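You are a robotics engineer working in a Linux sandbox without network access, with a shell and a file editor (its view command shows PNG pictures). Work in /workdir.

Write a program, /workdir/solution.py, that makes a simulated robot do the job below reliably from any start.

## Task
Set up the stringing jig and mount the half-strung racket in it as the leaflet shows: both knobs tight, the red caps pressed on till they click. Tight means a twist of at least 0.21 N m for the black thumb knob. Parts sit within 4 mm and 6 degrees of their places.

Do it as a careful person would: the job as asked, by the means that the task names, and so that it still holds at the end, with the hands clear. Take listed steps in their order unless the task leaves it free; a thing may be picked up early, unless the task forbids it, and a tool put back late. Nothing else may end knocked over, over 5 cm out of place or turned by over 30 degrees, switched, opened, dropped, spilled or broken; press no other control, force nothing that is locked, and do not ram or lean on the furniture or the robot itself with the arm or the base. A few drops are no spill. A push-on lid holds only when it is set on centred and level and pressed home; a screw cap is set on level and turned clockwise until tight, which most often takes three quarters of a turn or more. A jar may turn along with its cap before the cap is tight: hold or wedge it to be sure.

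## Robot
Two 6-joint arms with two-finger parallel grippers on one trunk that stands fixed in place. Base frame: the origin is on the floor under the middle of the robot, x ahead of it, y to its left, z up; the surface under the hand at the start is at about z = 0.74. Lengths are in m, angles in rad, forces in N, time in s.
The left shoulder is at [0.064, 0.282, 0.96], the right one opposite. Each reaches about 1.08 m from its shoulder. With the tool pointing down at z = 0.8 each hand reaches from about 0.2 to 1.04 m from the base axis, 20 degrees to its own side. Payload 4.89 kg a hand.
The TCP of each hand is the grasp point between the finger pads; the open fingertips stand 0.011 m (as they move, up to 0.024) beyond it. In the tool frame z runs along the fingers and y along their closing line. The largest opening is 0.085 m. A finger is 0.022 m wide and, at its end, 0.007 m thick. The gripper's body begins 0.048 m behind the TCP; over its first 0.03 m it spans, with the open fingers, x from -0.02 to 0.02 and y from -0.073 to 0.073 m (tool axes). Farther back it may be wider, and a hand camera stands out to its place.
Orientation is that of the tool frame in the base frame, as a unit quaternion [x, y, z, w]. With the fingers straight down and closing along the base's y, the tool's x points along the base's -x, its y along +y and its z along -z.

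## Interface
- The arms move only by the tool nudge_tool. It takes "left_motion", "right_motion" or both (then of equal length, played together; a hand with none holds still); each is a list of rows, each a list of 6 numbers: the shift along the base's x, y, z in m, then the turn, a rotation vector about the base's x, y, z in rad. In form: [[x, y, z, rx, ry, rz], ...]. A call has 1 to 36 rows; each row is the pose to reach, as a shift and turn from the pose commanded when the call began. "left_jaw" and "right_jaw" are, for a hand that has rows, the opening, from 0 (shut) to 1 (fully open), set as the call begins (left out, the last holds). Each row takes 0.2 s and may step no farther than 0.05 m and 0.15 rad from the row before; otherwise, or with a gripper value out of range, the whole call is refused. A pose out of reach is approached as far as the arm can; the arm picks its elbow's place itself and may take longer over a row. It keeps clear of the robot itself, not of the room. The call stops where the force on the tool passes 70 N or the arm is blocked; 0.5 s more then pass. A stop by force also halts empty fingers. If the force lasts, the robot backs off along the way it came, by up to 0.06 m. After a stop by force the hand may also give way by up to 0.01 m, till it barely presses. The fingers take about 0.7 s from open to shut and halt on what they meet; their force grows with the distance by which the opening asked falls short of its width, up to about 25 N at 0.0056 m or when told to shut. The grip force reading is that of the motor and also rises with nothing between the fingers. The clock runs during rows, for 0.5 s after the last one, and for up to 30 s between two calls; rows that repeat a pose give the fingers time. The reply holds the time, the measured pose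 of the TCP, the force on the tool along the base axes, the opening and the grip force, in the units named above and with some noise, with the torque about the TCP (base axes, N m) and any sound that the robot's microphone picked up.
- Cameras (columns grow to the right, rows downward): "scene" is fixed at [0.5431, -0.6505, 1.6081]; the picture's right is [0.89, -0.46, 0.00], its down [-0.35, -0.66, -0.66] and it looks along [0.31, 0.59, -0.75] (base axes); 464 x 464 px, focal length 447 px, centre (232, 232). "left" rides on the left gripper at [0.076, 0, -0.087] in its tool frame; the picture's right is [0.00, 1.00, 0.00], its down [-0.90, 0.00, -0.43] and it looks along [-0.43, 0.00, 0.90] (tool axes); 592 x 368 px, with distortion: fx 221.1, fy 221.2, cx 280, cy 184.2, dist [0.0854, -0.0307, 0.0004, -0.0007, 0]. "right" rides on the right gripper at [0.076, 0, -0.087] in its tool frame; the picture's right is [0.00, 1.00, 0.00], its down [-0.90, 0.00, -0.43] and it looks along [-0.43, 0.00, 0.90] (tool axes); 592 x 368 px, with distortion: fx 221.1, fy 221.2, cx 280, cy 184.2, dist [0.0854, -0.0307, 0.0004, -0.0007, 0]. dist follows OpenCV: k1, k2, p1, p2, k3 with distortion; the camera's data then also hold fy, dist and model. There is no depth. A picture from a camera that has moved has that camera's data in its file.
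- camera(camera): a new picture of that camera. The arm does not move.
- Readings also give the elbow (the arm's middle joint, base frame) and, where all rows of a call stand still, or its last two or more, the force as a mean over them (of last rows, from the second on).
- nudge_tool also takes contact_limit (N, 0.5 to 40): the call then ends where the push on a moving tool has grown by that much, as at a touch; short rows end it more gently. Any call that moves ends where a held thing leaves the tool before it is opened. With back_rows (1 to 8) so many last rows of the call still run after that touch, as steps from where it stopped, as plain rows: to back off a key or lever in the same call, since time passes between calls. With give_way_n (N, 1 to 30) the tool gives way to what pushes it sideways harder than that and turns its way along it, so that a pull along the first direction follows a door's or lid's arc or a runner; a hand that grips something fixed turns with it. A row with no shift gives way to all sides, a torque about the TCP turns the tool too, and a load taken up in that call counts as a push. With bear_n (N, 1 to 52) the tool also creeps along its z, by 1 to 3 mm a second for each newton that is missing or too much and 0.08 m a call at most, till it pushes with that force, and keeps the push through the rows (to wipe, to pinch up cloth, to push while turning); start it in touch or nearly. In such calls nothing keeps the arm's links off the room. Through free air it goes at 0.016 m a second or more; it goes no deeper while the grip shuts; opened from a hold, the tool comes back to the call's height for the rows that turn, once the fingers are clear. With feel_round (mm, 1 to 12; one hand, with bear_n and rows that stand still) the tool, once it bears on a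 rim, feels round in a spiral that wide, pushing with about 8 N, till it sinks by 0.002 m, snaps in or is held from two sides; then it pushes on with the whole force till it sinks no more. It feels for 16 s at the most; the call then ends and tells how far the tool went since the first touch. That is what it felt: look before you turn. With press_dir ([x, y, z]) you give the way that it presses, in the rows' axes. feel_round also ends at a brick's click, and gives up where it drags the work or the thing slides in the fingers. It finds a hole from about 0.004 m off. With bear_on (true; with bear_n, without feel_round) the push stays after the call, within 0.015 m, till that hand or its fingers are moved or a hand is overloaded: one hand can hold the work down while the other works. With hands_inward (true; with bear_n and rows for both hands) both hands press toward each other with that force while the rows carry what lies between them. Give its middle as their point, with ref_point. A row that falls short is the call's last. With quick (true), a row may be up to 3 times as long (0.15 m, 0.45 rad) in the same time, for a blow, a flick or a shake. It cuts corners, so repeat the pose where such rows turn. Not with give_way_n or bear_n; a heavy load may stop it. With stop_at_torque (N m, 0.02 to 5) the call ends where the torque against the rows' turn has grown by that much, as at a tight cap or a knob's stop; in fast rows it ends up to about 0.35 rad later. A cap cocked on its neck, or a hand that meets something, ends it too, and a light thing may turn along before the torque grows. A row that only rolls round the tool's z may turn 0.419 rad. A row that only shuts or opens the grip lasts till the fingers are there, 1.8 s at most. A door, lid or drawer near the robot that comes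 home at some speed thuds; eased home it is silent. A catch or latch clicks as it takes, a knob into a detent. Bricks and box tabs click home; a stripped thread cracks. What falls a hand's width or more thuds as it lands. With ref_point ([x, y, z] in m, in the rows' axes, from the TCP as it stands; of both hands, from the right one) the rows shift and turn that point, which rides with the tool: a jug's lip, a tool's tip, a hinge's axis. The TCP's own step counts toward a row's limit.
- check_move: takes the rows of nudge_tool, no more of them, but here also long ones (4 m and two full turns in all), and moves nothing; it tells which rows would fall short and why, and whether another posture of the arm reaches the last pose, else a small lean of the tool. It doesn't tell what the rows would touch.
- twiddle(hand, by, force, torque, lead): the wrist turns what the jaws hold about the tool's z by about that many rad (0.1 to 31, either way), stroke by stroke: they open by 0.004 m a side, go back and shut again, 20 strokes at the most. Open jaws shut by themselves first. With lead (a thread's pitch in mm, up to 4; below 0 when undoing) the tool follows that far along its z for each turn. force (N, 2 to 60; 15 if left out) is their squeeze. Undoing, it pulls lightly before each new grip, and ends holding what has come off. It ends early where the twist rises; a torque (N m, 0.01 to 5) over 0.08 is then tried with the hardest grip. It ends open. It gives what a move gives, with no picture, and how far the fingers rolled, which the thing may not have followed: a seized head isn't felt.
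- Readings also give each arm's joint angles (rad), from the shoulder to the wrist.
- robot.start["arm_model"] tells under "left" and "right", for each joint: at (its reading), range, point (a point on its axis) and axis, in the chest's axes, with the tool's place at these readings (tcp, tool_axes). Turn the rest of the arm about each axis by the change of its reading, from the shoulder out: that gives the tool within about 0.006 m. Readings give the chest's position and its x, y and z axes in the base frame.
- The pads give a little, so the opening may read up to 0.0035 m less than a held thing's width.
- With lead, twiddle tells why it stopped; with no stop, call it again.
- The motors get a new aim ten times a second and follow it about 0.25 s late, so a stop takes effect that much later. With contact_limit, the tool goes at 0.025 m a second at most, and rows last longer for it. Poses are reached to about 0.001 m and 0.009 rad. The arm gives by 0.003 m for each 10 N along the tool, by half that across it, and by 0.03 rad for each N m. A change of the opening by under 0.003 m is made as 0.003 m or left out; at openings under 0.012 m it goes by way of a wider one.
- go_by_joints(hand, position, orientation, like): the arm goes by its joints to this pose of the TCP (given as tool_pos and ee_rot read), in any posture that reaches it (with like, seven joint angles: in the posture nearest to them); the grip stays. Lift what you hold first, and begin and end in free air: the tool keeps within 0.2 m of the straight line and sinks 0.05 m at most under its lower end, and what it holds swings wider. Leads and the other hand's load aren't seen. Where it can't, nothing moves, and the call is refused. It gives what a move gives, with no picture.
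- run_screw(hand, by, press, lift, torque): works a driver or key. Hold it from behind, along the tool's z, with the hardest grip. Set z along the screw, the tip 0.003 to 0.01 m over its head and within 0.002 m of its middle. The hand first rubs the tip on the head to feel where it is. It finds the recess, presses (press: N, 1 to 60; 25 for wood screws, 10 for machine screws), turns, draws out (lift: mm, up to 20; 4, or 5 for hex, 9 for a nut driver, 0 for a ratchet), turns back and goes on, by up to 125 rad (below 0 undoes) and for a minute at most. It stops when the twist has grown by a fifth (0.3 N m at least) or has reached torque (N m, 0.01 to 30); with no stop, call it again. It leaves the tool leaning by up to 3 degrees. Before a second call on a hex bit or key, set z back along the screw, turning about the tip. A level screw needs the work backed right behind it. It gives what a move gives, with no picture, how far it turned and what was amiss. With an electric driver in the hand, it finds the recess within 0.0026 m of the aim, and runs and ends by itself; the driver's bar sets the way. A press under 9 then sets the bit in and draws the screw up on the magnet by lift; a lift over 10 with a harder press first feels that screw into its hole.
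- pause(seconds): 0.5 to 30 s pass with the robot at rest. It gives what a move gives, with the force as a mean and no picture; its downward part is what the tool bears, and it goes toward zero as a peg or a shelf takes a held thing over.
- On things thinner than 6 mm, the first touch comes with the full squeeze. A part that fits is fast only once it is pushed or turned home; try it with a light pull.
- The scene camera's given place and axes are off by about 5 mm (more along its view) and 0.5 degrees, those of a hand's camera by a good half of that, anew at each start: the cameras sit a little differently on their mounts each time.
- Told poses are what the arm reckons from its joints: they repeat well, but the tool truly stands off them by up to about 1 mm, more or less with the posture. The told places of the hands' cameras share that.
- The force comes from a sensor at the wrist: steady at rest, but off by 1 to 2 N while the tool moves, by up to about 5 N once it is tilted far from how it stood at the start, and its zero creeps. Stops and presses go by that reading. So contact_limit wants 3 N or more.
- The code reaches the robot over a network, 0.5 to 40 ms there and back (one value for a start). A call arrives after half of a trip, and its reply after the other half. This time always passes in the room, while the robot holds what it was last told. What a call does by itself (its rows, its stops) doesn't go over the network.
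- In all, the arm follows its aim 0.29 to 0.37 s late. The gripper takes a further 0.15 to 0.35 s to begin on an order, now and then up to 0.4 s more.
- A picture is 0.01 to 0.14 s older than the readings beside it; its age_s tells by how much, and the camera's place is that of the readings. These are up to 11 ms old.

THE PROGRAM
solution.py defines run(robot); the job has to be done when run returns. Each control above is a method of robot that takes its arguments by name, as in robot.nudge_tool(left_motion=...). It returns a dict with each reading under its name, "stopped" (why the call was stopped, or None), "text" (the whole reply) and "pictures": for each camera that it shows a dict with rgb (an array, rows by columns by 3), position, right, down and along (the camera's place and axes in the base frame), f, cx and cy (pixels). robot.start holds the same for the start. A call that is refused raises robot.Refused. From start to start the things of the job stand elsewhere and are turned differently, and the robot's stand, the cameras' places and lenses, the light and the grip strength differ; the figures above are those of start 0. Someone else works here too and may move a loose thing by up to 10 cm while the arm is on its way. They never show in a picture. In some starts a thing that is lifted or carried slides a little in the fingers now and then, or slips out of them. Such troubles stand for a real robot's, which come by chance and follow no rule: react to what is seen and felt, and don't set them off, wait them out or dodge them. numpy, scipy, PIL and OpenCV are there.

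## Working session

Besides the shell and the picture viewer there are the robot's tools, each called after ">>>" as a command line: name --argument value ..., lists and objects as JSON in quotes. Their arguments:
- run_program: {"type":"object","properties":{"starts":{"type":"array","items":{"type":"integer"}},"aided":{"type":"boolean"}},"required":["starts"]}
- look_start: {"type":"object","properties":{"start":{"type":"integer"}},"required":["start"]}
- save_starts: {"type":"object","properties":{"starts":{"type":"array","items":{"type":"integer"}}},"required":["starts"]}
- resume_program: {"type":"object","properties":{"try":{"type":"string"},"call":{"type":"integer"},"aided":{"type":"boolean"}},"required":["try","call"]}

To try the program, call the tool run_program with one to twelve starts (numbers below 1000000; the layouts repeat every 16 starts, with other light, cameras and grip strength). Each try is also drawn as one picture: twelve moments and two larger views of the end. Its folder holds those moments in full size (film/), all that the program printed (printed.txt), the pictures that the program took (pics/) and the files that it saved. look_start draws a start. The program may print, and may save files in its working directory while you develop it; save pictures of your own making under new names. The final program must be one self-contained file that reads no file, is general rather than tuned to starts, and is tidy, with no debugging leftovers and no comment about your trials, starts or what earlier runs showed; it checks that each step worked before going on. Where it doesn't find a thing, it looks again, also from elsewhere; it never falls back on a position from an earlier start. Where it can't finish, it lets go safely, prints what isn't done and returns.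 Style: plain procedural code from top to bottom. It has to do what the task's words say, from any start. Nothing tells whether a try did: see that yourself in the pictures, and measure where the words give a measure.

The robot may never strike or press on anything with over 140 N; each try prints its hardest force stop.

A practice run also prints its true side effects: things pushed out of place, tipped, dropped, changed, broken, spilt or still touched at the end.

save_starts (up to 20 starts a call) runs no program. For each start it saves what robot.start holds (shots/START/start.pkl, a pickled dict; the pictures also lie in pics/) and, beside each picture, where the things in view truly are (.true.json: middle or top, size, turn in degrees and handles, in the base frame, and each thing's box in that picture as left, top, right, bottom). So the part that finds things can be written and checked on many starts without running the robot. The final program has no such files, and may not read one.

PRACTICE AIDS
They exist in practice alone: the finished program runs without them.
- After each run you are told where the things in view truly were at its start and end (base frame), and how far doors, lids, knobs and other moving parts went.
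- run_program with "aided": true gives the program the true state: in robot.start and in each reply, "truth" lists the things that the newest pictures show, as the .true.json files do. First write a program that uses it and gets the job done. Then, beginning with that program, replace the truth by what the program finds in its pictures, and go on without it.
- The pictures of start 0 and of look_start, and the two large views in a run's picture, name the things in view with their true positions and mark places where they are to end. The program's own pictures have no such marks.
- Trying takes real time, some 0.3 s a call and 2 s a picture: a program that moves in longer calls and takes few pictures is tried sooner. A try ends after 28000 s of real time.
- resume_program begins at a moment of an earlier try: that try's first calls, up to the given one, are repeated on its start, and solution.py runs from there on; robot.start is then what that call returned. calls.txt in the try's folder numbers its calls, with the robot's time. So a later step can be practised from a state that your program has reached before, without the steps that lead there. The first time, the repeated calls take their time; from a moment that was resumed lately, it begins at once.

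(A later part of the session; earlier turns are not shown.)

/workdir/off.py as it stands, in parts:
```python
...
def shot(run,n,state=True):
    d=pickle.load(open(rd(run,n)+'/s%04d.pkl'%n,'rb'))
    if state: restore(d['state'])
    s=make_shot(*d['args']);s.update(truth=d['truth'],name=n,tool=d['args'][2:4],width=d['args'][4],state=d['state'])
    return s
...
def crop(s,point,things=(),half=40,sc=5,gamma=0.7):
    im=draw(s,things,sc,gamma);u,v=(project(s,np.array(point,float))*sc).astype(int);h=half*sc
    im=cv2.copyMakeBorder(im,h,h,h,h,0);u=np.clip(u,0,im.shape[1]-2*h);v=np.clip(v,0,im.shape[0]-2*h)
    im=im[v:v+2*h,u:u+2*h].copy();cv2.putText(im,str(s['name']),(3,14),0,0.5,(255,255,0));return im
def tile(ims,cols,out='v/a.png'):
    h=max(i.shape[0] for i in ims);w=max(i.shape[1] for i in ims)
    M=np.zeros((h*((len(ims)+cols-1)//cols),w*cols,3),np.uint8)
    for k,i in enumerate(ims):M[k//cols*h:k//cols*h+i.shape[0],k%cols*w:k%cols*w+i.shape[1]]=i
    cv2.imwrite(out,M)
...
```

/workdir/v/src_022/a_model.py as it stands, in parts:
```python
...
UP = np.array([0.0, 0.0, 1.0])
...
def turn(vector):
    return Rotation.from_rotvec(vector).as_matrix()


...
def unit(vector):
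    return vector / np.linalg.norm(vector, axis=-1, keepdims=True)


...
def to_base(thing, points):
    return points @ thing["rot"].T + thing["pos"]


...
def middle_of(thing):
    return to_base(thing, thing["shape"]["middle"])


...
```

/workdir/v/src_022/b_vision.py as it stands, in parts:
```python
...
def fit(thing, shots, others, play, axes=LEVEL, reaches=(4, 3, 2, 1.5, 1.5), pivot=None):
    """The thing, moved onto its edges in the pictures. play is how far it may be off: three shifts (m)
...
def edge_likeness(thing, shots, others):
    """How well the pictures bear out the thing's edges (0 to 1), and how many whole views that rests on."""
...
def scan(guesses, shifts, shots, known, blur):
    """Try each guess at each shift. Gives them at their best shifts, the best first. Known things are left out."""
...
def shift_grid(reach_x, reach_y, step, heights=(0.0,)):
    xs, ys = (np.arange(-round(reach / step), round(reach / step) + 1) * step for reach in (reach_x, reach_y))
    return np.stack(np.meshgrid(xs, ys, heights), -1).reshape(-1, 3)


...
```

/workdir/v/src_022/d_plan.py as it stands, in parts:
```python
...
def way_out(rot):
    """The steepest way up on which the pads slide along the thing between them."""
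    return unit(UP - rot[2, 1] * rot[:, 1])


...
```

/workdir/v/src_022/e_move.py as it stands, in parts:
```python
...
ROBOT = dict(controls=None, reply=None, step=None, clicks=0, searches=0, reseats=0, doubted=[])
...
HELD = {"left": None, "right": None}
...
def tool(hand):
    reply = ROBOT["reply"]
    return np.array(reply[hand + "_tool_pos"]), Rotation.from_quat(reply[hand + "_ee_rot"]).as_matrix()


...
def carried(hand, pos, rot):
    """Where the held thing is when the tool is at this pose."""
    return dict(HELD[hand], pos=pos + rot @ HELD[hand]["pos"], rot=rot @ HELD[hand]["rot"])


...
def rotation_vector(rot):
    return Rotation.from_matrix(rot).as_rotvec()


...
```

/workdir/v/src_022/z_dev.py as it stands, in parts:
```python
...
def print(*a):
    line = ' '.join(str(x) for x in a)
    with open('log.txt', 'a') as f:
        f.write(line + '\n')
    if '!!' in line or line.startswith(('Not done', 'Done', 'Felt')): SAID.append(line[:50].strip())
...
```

View /workdir/v/a.png

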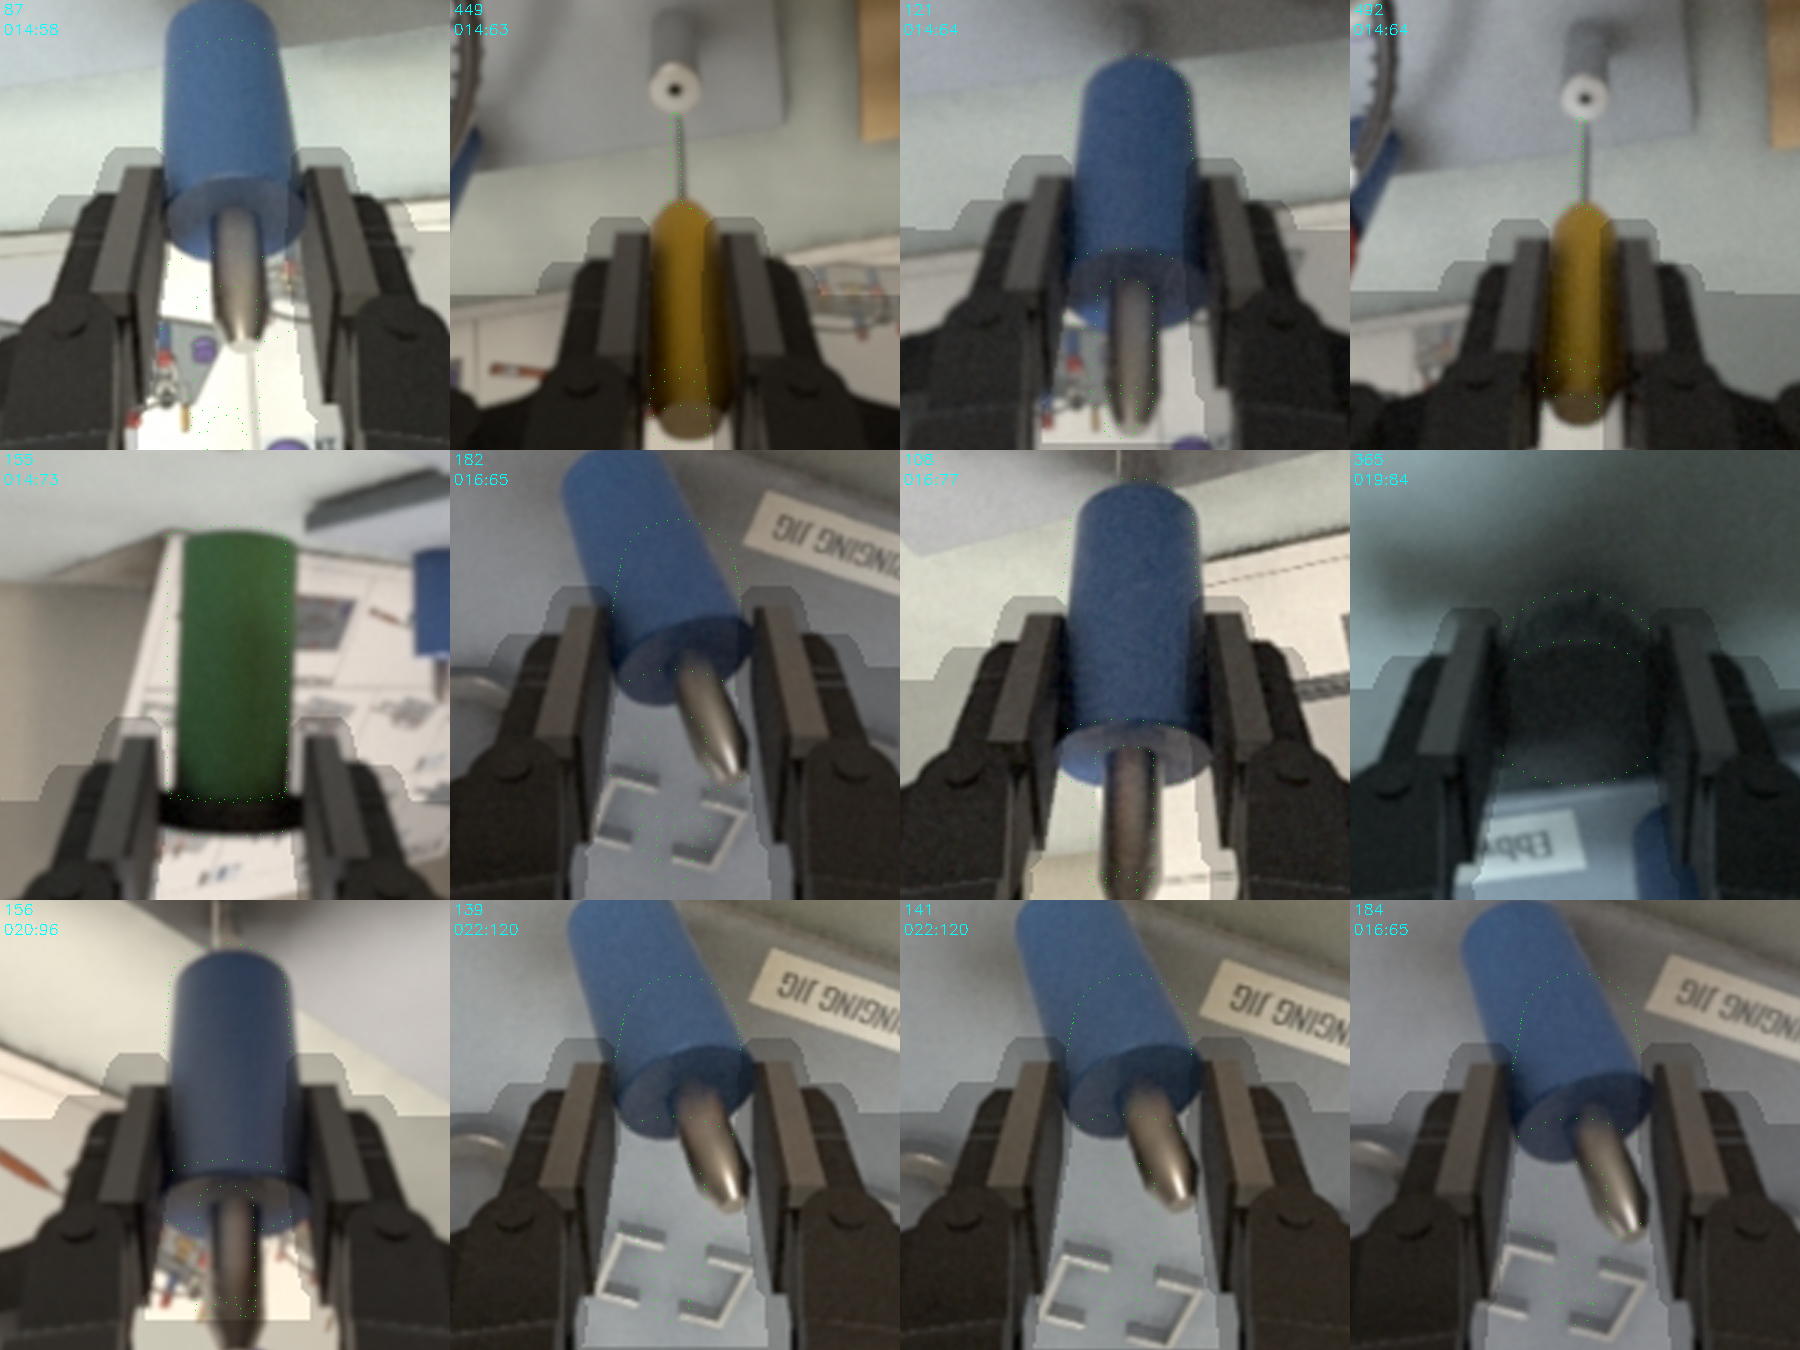

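```bash
cd /workdir && cat > t47.py <<'E'
from off import *
import re
def fake(s):
    h=s['hand'];p,R=s['tool']
    ROBOT['reply']={h+'_tool_pos':p,h+'_ee_rot':Rotation.from_matrix(R).as_quat(),h+'_width':s['width']}
C=[('014:58',87),('014:63',449),('014:64',121),('014:64',492),('014:73',155),('016:65',182),('016:77',108),('019:84',365),('020:96',156),('022:120',139),('022:120',141),('016:65',184),('022:120',185),('022:120',214)]
def wide(hand, shot, slides, tips):
    pos, rot = tool(hand)
    thing = carried(hand, pos, rot)
    axes = np.column_stack([unit(np.cross(rot[:, 1], UP)), rot[:, 1], way_out(rot)])
    out=[]
    for slide in slides:
        guess = dict(thing, pos=thing["pos"] - slide * axes[:, 2])
        seen = fit(guess, [shot], [], (0.0003, 0.0003, 0.004, 0.5, 1, 0.5), axes, (7, 5, 3, 2, 1.5), to_base(thing, thing["pads"]))
        out.append((round(float(edge_likeness(seen, [shot], [])[0]),2), round(float((thing['pos']-seen['pos'])@axes[:,2]*1000),1)))
    return out
for r,n in C:
    s=shot(r,n); fake(s); h=s['hand']
    if 'pads' not in HELD[h]: print(r,n,'old'); continue
    print(r,n,HELD[h]['kind'],wide(h,s,(0,0.005,0.01,0.015,0.02),0))
E
python t47.py; sed -n 140,365p src/d_plan.py
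```

```text
014:58 87 side post [(0.28, 1.5), (0.29, 3.9), (0.28, 11.1), (0.33, 15.6), (0.36, 16.6)]
014:63 449 awl [(0.24, 0.7), (0.2, 1.5), (0.2, 3.3), (0.08, 15.3), (0.08, 20.3)]
014:64 121 side post [(0.26, -0.2), (0.26, -0.1), (0.16, 6.5), (0.12, 16.8), (0.12, 21.9)]
014:64 492 awl [(0.27, -0.0), (0.22, 0.9), (0.16, 9.0), (0.11, 14.3), (0.13, 21.1)]
014:73 155 shaft rest [(0.25, -0.0), (0.1, 6.7), (0.1, 6.8), (0.08, 15.5), (0.07, 20.3)]
016:65 182 side post [(0.1, 0.3), (0.13, 2.3), (0.12, 11.7), (0.1, 12.6), (0.14, 21.8)]
016:77 108 side post [(0.24, -0.3), (0.12, 3.2), (0.15, 12.6), (0.09, 15.6), (0.1, 18.5)]
019:84 365 knob [(0.26, -1.2), (0.16, 6.9), (0.25, 11.3), (0.28, 11.8), (0.24, 13.6)]
020:96 156 side post [(0.29, -1.8), (0.18, 3.7), (0.07, 11.3), (0.08, 13.0), (0.1, 22.7)]
022:120 139 side post [(0.12, 0.1), (0.11, 6.4), (0.08, 7.4), (0.08, 15.5), (0.09, 18.8)]
022:120 141 side post [(0.1, 0.9), (0.1, 5.5), (0.09, 6.6), (0.08, 18.3), (0.1, 20.7)]
016:65 184 side post [(0.11, -1.9), (0.07, 3.9), (0.09, 9.6), (0.14, 19.3), (0.14, 19.5)]
022:120 185 side post [(0.22, 0.9), (0.26, 4.8), (0.24, 10.1), (0.18, 14.7), (0.25, 20.2)]
022:120 214 side post [(0.2, -1.2), (0.26, 4.1), (0.17, 8.8), (0.19, 15.3), (0.22, 18.0)]
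    return dict(grip, height=part["pos"][2] - grip["height"], tilt=180 - grip["tilt"], cost=grip["cost"] + 0.6,
                rots=part["rot"] @ grip["rots"], places=to_base(part, grip["places"]))


@functools.cache
def grips_for(kind):
    """All the ways to hold this kind, as arrays by grip."""
    width, deep, shallow, middle = GRIPS[kind]
    if kind == "racket":
        grips = [make_grip(kind, width, height, side * tilt, [90 - 90 * side], extra + ((tilt - 90) / 35) ** 2)
                 for height, extra in ((deep, 0), (shallow, 0.6))
                 for side in (1, -1) for tilt in (90, 80, 100, 70, 110)]
    else:
        faces = [(width, [90, 270]), (0.03, [0, 180])] if kind == "clamp" else [(width, range(0, 360, 10))]
        forms = [(height, tilt, extra) for height, extra in ((deep, 0), (shallow, 0.6))
                 for tilt in (0, 8, 15, 22, 30, 38, 45, -8, -15, -22, -30, -38, -45)]
        forms += [(middle, side * tilt, 0) for tilt in (55, 62, 70, 80, 90, 105, 120, 132, 144) for side in (1, -1)]
        grips = [make_grip(kind, width, height, tilt, spins, extra + (min(abs(tilt), 60) / 40) ** 2 + 0.1 * (tilt < 0))
                 for width, spins in faces for height, tilt, extra in forms]
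    if kind in ("cap", "disc", "knob"):
        grips += [from_below(kind, grip) for grip in grips if abs(grip["tilt"]) in (0, 15, 30, 45, 55)]
    return {key: np.array([grip[key] for grip in grips]) for key in grips[0]}


def tool_for(thing, grip, way):
    grips = grips_for(thing["kind"])
    return to_base(thing, grips["places"][grip, way]), thing["rot"] @ grips["rots"][grip, way]


def efforts_at(thing):
    """By hand, grip and turn: the cost of reaching the thing, if nothing were in the way."""
    grips = grips_for(thing["kind"])
    pos, rot = tool_for(thing, slice(None), slice(None))
    slant = np.degrees(np.arccos(np.clip(-rot[..., 2, 2], -1, 1)))
    common = grips["cost"][:, None] / 2 + 0.3 * (slant / 45) ** 2 + 5 * rot[..., 2, 1] ** 2
    for failed in thing.get("failed", []):
        common += 1.5 * ((rot * failed).sum((2, 3)) > 2.85)
    common[(slant > 82) | (abs(rot[..., 2, 1]) > 0.45)] = np.inf
    if thing.get("screwed"):
        common[grips["tilt"] != 0] = np.inf
    efforts, lifted = [], pos + UP * max(0, TRAVEL - lowest(thing))
    for hand in HANDS:
        span = np.maximum(stretch(hand, pos, rot), stretch(hand, lifted, rot) - 0.004)
        effort = common + 0.1 * abs(roll_of(hand, pos, rot)) + 0.3 * ramp(span, 0.77, REACH)
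        efforts.append(np.where(span > REACH, np.inf, effort))
    return np.array(efforts)


def way_cost(thing, hand, grip, way, maps):
    """The cost of what stands round the thing for a hand that comes down to it this way."""
    pos, rot = tool_for(thing, grip, way)
    fingers = finger_skin(grips_for(thing["kind"])["width"][grip]) @ rot.T + pos
    stations = (0, 0.015, 0.03) if abs(rot[2, 1]) > 0.04 else (0,)
    cost = crowding(maps, np.vstack([fingers + along * way_out(rot) for along in stations]))
    return cost if cost == np.inf else max(cost, crowding(maps, arm_skin(hand, pos, rot)))


def best_way(thing, side, grip, efforts, maps):
    """The cost and the turn of the best way to the thing for this hand and grip."""
    best = np.inf, 0
    for way in np.argsort(efforts[side, grip]):
        if efforts[side, grip, way] < best[0]:
            best = min(best, (efforts[side, grip, way] + way_cost(thing, HANDS[side], grip, way, maps), way))
    return best


def parking_postures(thing):
    """Upright; for a thing that is not, also lying or on its head. A disc is set on edge so that it tips upright."""
    kind = thing["kind"]
    upright = [yaw(spin) for spin in {"awl": (), "clamp": (0, 90)}.get(kind, (0,))]
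    lying = [yaw(way) @ pitch({"clamp": 97, "disc": 65}.get(kind, 90)) for way in range(0, 360, 60)]
    return upright + lying * int(lean(thing) > 45 or kind == "awl") + [pitch(180)] * int(lean(thing) > 135)


def parking_spots(thing, maps, jig):
    """Places on level ground where the thing could stand or lie for a while, well clear of all else."""
    pool = np.ones((7, 7))
    high, low = cv2.dilate(maps[0], pool)[::6, ::6], cv2.erode(maps[0], pool)[::6, ::6]
    places = []
    for rot in parking_postures(thing):
        lying = abs(rot[2, 2]) < 0.5
        shadow = to_base(resting(thing["kind"], 0 * UP, rot), np.vstack(thing["shape"]["corners"]))[:, 1::-1]
        cells = np.round(shadow / (6 * CELL)).astype(np.int32) + 12
        footprint = cv2.fillConvexPoly(np.zeros((25, 25), np.uint8), cv2.convexHull(cells.copy()), 1)
        footprint = cv2.dilate(footprint, np.ones((3, 3)))
        level = (cv2.dilate(high, footprint) - cv2.erode(low, footprint) < 0.001) & (high < TABLE + PLATE + 0.002)
        spots = np.column_stack([np.argwhere(level) * 6 * CELL + MAP_CORNER, np.round(high[level] - 0.0008, 3)])
        across, along, up = to_own(jig, spots).T
        spots = spots[on_table(spots, 0.08 if lying else 0.045) & (across < 0.14) & (along > -0.55)
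                      & ((abs(across) > 0.07) | (along > 0)) & ((up < PLATE - 0.002) | lying)]
        while len(spots):
            places.append(resting(thing["kind"], spots[0], rot, spots[0, 2]))
            spots = spots[np.linalg.norm(spots - spots[0], axis=1) > (0.08 if lying else 0.045)]
    return places


def parking_toll(thing, place):
    """The cost of setting the thing down there: more if far away, on the jig, or where it may roll off the table."""
    on_jig = lowest(place) > TABLE + (BOARD + PLATE) / 2
    risk = edge_risk(place["pos"]) * (0.7 + 1.5 * abs(place["rot"][1, 2]))
    return REGRIP_COST + 0.5 * np.linalg.norm(place["pos"] - thing["pos"]) + risk + 2 * on_jig


def cheapest_route(costs, tolls):
    """costs holds, by place and hold, what it takes to get there. The first place is the start, the second the
    goal; at the others the hold may be changed, for a toll. Gives the total and the (place, hold) pairs passed."""
    ahead, stages = costs[1], []
    for _ in range(3):
        onward = costs + ahead
        by_way_of = costs + (onward.min(1) + tolls)[:, None]
        stages.insert(0, (by_way_of.min(0) < ahead, by_way_of.argmin(0), onward.argmin(1)))
        ahead = np.minimum(ahead, by_way_of.min(0))
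    route = [(0, (costs[0] + ahead).argmin())]
    for pays, spot, new_hold in stages:
        hold = route[-1][1]
        if pays[hold]:
            route += [(spot[hold], hold), (spot[hold], new_hold[spot[hold]])]
    return (costs[0] + ahead).min(), route + [(1, route[-1][1])]


def plan_by(places, maps):
    """The first carry on the best route from the first of these places to the second."""
    efforts = [efforts_at(place) for place in places]
    costs = np.array([effort.min(2).ravel() for effort in efforts])
    tolls = np.array([np.inf] * 2 + [parking_toll(places[0], place) for place in places[2:]])
    ways, count = {}, efforts[0].shape[1]
    while True:
        total, route = cheapest_route(costs, tolls)
        unchecked = [stop for stop in route if stop not in ways]
        if total == np.inf:
            return dict(cost=total)
        if not unchecked:
            side, grip = divmod(route[0][1], count)
            return dict(cost=total, hand=HANDS[side], grip=grip, thing=places[0], start=ways[route[0]],
                        goal=places[route[1][0]], end=ways[route[1]])
        for place, hold in unchecked:
            costs[place, hold], ways[place, hold] = best_way(places[place], *divmod(hold, count), efforts[place], maps)


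def cost_of(plan):
    return plan["cost"]


def plan_move(thing, goal, things):
    """The first carry on the thing's way to the goal: straight there, or to a place where it is gripped anew."""
    maps = height_maps([other for other in things if other is not thing])
    plan = plan_by([thing, goal], maps)
    if plan["cost"] > REGRIP_COST + 0.6 and thing["kind"] != "racket":
        plan = plan_by([thing, goal] + parking_spots(thing, maps, things[0]), maps)
    return plan


def plan_aside(blocker, thing, things):
    """A carry that takes the blocker well away from the thing."""
    maps = height_maps([other for other in things if other is not blocker])
    spots = [spot for spot in parking_spots(blocker, maps, things[0])
             if np.linalg.norm(middle_of(spot) - middle_of(thing)) > 0.16
             and (blocker["kind"] == "awl" or abs(lean(spot) - lean(blocker)) < 45)]
    spots.sort(key=lambda spot: parking_toll(blocker, spot) + 0.5 * spot["pos"][0])
    return min([plan_by([blocker, spot], maps) for spot in spots[:24]], key=cost_of, default=dict(cost=np.inf))


def plan_step(loose, seat, things):
    """The next carry that gets one of the loose parts nearer to the seat, or clears the way to one of them."""
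    best = min((plan_move(thing, seat, things) for thing in loose), key=cost_of)
    for thing in loose if best["cost"] > 2.4 else []:
        def gap(other):
            return distances(thing["shape"], to_own(thing, middle_of(other)[None]))[0]

        near = sorted((other for other in things if other["kind"] in PARTS and "seat" not in other
                       and other is not thing and gap(other) < 0.13), key=gap)[:4]
        for blockers in [[other] for other in near] + [near[:count] for count in range(2, len(near) + 1)]:
            if len(blockers) == 1 or best["cost"] > 9:
                rest = [other for other in things if not any(other is blocker for blocker in blockers)]
                onward = plan_move(thing, seat, rest)["cost"] + len(blockers)
                for blocker in blockers if onward < best["cost"] else []:
                    aside = plan_aside(blocker, thing, things)
                    best = min(best, dict(aside, cost=aside["cost"] + onward), key=cost_of)
    return best


def can_grip(thing, maps):
    efforts = efforts_at(thing)
    return any(best_way(thing, side, grip, efforts, maps)[0] < 4 for side, grip in np.argwhere(efforts.min(2) < 4))


def drag_hold(top, stations, maps):
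    """A hand and a pose that set its shut fingertips on this point and leave it free to pass the stations."""
    rots = np.array([yaw(way) @ pitch(tip) @ yaw(spin - way) @ DOWN for tip in (0, 12, 24, 36)
                     for way in range(0, 360 if tip else 1, 30) for spin in range(0, 360, 30)])
    places = top - fingertip(0) * rots[:, :, 2] + UP * 0.004 * np.linalg.norm(rots[:, 2, :2], axis=1)[:, None]
    fingers = skin(finger_solids(0), 0.004)
    for hand in HANDS:
        spans = np.maximum(stretch(hand, places + 0.1 * UP, rots), stretch(hand, places + stations[-1], rots))
        for pos, rot in zip(places[spans < REACH], rots[spans < REACH]):
            points = np.vstack([fingers @ rot.T + pos, arm_skin(hand, pos, rot)])
            if all(crowding(maps, points + station) < np.inf for station in stations):
                return dict(hand=hand, pos=pos, rot=rot)
    return None


def plan_drag(thing, things):
    """A slide under the shut fingertips to where the thing can be gripped, or at least has more room."""
    shape, maps = thing["shape"], height_maps([other for other in things if other is not thing])
    centres, body = to_base(thing, (shape["low"] + shape["high"]) / 2), body_of(shape)[0]
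    top = np.r_[centres[body, :2], to_base(thing, shape["corners"][body])[:, 2].max()]
    centres, axis = centres[shape["colours"] != "hole"], thing["rot"][:, 2]
    room = np.minimum(ndimage.distance_transform_edt(maps[0] < lowest(thing) + 0.003) * CELL, 0.04)
    rolls = shape["round"][body] and abs(axis[2]) < 0.5

    def cost(shift):
        return (0.3 * np.linalg.norm(shift) + 0.4 * shift[0] + 0.1 * edge_risk(top + shift)
                + rolls * np.linalg.norm(np.cross(shift, axis)) - 2 * heights_under(room, centres + shift).min())

    plans, heading = [], np.degrees(np.arctan2(axis[1], axis[0]))
    shifts = [length * yaw(heading + way)[:, 0] for length in np.arange(0.03, 0.22, 0.02) for way in range(0, 360, 15)]
    for shift in sorted(shifts, key=cost):
        stations = np.linspace(0 * shift, shift, int(np.linalg.norm(shift) / 0.008) + 2)
        swept = (centres + stations[:, None]).reshape(-1, 3)
        free = (heights_under(maps[0], swept) < swept[:, 2] + 0.002).all() and edge_risk(top + shift) < 0.7
        hold = drag_hold(top, stations, maps) if free and len(plans) < 25 else None
        if hold:
            plans.append(dict(hold, thing=thing, shift=shift))
            if can_grip(dict(thing, pos=thing["pos"] + shift), maps):
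                return plans[-1]
    return plans[0] if plans else None
```

```bash
cd /workdir && cat > t48.py <<'E'
from off import *
def fake(s):
    h=s['hand'];p,R=s['tool']
    ROBOT['reply']={h+'_tool_pos':p,h+'_ee_rot':Rotation.from_matrix(R).as_quat(),h+'_width':s['width']}
C=[('014:58',87),('014:63',449),('014:64',121),('014:64',492),('014:73',155),('016:65',182),('016:77',108),('019:84',365),('020:96',156),('022:120',139),('022:120',141),('016:65',184)]
def wide(hand, shot):
    pos, rot = tool(hand)
    thing = carried(hand, pos, rot)
    axes = np.column_stack([unit(np.cross(rot[:, 1], UP)), rot[:, 1], way_out(rot)])
    pads = to_base(thing, thing["pads"])
    swings = [turn(axes @ np.radians([a, b, 0])) for a in (-16,-8,0,8,16) for b in range(-20, 21, 5)]
    guesses = [dict(thing, pos=pads + swing @ (thing["pos"] - pads), rot=swing @ thing["rot"]) for swing in swings]
    guesses = scan(guesses, shift_grid(0.003, 0.003, 0.001, np.arange(-0.02, 0.002, 0.001)) @ axes.T, [shot], [], 2)[:4]
    fits = [fit(g, [shot], [], (0.002, 0.002, 0.004, 4, 4, 0.5), axes, pivot=pads) for g in guesses]
    seen = max(fits, key=lambda t: edge_likeness(t, [shot], [])[0])
    print(round(edge_likeness(seen,[shot],[])[0],2), 'pads moved', ((to_base(seen,thing['pads'])-pads)@axes*1000).round(1), 'foot', ((seen['pos']-thing['pos'])@axes*1000).round(1), np.degrees(rotation_vector(seen['rot']@thing['rot'].T)@axes).round(1))
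    return seen
ims=[]
for r,n in C:
    s=shot(r,n); fake(s); h=s['hand']
    t0=time.time(); print(r,n,HELD[h]['kind'],end=' ')
    t=wide(h,s)
    im=crop(s,middle_of(t),[t],half=60,sc=4); cv2.putText(im,r,(3,34),0,0.5,(255,255,0)); ims.append(im)
print(time.time()-t0)
tile(ims,4)
E
python t48.py; for a in "014_start64 121" "016_start77 108" "020_start96 156" "014_start73 155" "014_start58 87"; do set -- $a; echo == $a; grep -A14 "#$2 snap" runs/$1/log.txt | grep -v "miss\|jig moved" | cut -c1-170; done
```

```text
014:58 87 side post 0.76 pads moved [  1.9  -0.1 -19. ] foot [  0.3  -1.9 -18.9] [-3.6  3.1 -0.1]
014:63 449 awl 0.59 pads moved [ 0.3  1.4 -1.2] foot [-0.2  1.4 -1.2] [-0.   0.5  0. ]
014:64 121 side post 0.66 pads moved [ 2.9  1.6 -2.2] foot [ 2.6  1.5 -2.2] [-0.1  0.7 -0. ]
014:64 492 awl 0.5 pads moved [ 3.4  2.1 -7.8] foot [15.2  1.5 -6.6] [ -0.5 -11.2   0.1]
014:73 155 shaft rest 0.78 pads moved [0.7 1.  0.7] foot [2.7 2.7 0.8] [ 1.9 -2.3 -0.1]
016:65 182 side post 0.39 pads moved [ -3.6  -4.3 -13.8] foot [-11.3 -13.2 -11.3] [-18.9  16.2  -0.3]
016:77 108 side post 0.74 pads moved [ 2.2  1.3 -0.9] foot [ 2.   1.3 -0.9] [-0.1  0.5 -0. ]
019:84 365 knob 0.46 pads moved [ 3.   0.3 -0.7] foot [ 3.7  0.2 -0.7] [-0.6 -4.4  0. ]
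020:96 156 side post 0.71 pads moved [1.3 1.4 1.2] foot [0.6 1.3 1.2] [-0.2  1.5  0. ]
022:120 139 side post 0.41 pads moved [ -4.   -4.7 -19.5] foot [ -6.7 -12.6 -18.3] [-16.4   5.6   0.1]
022:120 141 side post 0.38 pads moved [  1.2  -0.2 -18.2] foot [  3.6  -4.5 -17.8] [-8.9 -4.9  0. ]
016:65 184 side post 0.73 pads moved [ -6.6  -6.6 -17.1] foot [-15.2 -15.6 -14.3] [-19.   18.2   0.1]
1.006357192993164
== 014_start64 121
  #121 snap left
   load moved [-0.   0.  -0.2] mm [ 0.1  0.  -0. ] deg like 0.26 err [-1.5  0.6  0.1] tilt 0.0/0
  #122 t304 nudge l n4  -> [0.9491 0.1125 0.8377] w0.0280 F[ 0.3  0.  -0.6] T[-0.02  0.02 -0.03] 
  #123 snap left
   load moved [-0.   0.1  0.2] mm [ 0.2 -0.1 -0. ] deg like 0.26 err [-1.9  0.5  0. ] tilt 0.2/0
  #124 t305 nudge l n4  -> [0.949  0.1117 0.8378] w0.0280 F[ 0.4 -0.1 -0.7] T[ 0.04  0.04 -0.03] 
  #125 t308 nudge l n10 {'contact_limit': 4} -> [0.9487 0.1115 0.8258] w0.0280 F[-0.9 -2.3  0.3] T[-0.11  0.13 -0.01] 
  #126 t310 nudge l n8 {'contact_limit': 6} -> [0.9486 0.1113 0.8105] w0.0280 F[-0.1 -1.2  0.8] T[-0.01  0.04  0.  ] stopped in row 8 (left hand): TOUCH
   left to go 0.5 
  #127 t312 nudge l n4 {'left_jaw': 0.424} -> [0.9486 0.1113 0.8105] w0.0368 F[ 0.  -0.3  0.1] T[ 0.06 -0.01  0.  ] 
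== 016_start77 108
  #108 snap left
   load moved [-0.2  0.1 -0.2] mm [ 0.1 -0.2 -0.1] deg like 0.24 err [-1.   0.3  0.6] tilt 0.2/0
  #109 t267 nudge l n4  -> [0.9463 0.0661 0.8376] w0.0275 F[-1.1 -0.1 -0.2] T[ 0.07 -0.1   0.03] 
!! DROP side post seat                                                   [0.9511 0.0648 0.823 ] height 43
  #110 t269 nudge l n4 {'left_jaw': 0.382} -> [0.9463 0.0661 0.8376] w0.0328 F[-0.7 -0.1  0.5] T[ 0.06 -0.08  0.02] 
  #111 t271 nudge l n4 {'left_jaw': 0.433} -> [0.9463 0.0661 0.8376] w0.0367 F[-1.  -0.2  0.9] T[ 0.09 -0.09  0.04] 
  #112 t273 nudge l n6  -> [0.9464 0.0658 0.9113] w0.0367 F[-0.5 -0.6  0.4] T[ 0.13 -0.08  0.03] 
!! HUNT side post                                                              [0.9463 0.0661 0.8376]
  #113 t275 nudge l n7 {'left_jaw': 1.0} -> [0.8685 0.0129 0.9194] w0.0848 F[-0.3 -0.3  0.2] T[ 0.07 -0.03  0.01] 
  #114 snap left
  #115 t279 nudge l n15 {'left_jaw': 1.0} -> [0.928  0.0314 0.9128] w0.0848 F[-1.9 -0.5  0.8] T[ 0.1  -0.23  0.07] 
== 020_start96 156
  #156 snap right
   load moved [-0.7  0.1 -1.6] mm [ 0.  -0.1 -0. ] deg like 0.29 
  #157 t400 nudge r n4  -> [ 0.9456 -0.0391  0.8371] w0.0281 F[-1.8 -0.9 -0.6] T[ 0.08 -0.19  0.  ] 
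  #158 snap right
   load moved [-0.2  0.1 -0.2] mm [-0.  -0.2  0. ] deg like 0.30 
  #159 t401 nudge r n4  -> [ 0.9463 -0.0395  0.8355] w0.0281 F[-1.6 -0.5 -0.4] T[ 0.01 -0.15 -0.01] 
  #160 t404 nudge r n10 {'contact_limit': 4} -> [ 0.9458 -0.0395  0.8236] w0.0281 F[-0.9 -1.  -1.2] T[ 0.15 -0.13  0.04] 
  #161 t406 nudge r n8 {'contact_limit': 6} -> [ 0.9455 -0.0394  0.8104] w0.0281 F[-1.1 -0.4  0.7] T[ 0.03 -0.13  0.01] stopped in row 8 (right hand): TOUCH
   left to go 2.2 
  #162 t408 nudge r n4 {'right_jaw': 0.424} -> [ 0.9455 -0.0394  0.8104] w0.0368 F[-1.1 -0.3  0.2] T[ 0.01 -0.12  0.  ] 
== 014_start73 155
  #155 snap right
   load moved [-0.   0.1  0. ] mm [-0.  -0.1  0.1] deg like 0.25 err [ 1.  -0.1 -1.1] tilt 0.2/3
  #156 t344 nudge r n4  -> [ 0.8435 -0.2599  0.8428] w0.0297 F[ 1.1 -1.9 -2. ] T[ 0.28 -0.13  0.28] 
  #157 snap right
   load moved [0.1 0.1 0.1] mm [-0.  -0.   0.1] deg like 0.24 err [ 0.4  0.2 -1.2] tilt 0.4/3
  #158 t346 nudge r n4  -> [ 0.8441 -0.261   0.8428] w0.0297 F[ 0.2 -2.1 -1.6] T[ 0.22 -0.15  0.22] 
  #159 t348 nudge r n10 {'contact_limit': 4} -> [ 0.8439 -0.2612  0.8339] w0.0297 F[ 0.6 -0.9 -0.3] T[ 0.17 -0.2   0.1 ] stopped in row 9 (right hand): TOUCH
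  #160 t353 nudge r n3 {'bear_n': 9, 'feel_round': 3} -> [ 0.846  -0.261   0.8136] w0.0297 F[ 0.5 -2.3 -1.1] T[ 0.28 -0.18  0.28] stopped in row 3 (right hand): it sank a
     | the right tool went since the first touch: [0.0024, 0.0003, -0.0199]
   left to go -1.4 
  #161 t355 nudge r n4 {'right_jaw': 0.447} -> [ 0.846  -0.261   0.8136] w0.0385 F[ 0.8 -2.4 -1.6] T[ 0.3  -0.18  0.32] 
== 014_start58 87
  #87 snap left
   load moved [ 0.4 -0.1  1.5] mm [-0.1 -0.   0. ] deg like 0.28 err [-1.3  0.9 15.6] tilt 0.1/4
  #88 t220 nudge l n4  -> [0.9494 0.1111 0.8477] w0.0276 F[-1.7 -0.3 11.3] T[ 0.11 -0.01  0.06] 
   carry 53 53 53 54 via [0.9494 0.1111 0.8492]
  #89 t222 nudge l n6  -> [0.9493 0.1115 0.8477] w0.0276 F[-0.6 -2.4  9.5] T[ 0.01 -0.14  0.07] 
  #90 snap left
   load moved [ 3.5 -0.1 12.5] mm [ 0.1  0.1 -0. ] deg like 0.33 err [-1.1  0.9  2.7] tilt 0.5/4
  #91 t224 nudge l n4  -> [0.9486 0.1129 0.8478] w0.0276 F[ 0.7 -0.9  2.4] T[ 0.01 -0.09  0.04] 
  #92 snap left
   load moved [ 0.6 -0.1  2.7] mm [ 0.2 -0.  -0.1] deg like 0.41 err [-1.2  0.5 -0. ] tilt 0.5/4
```

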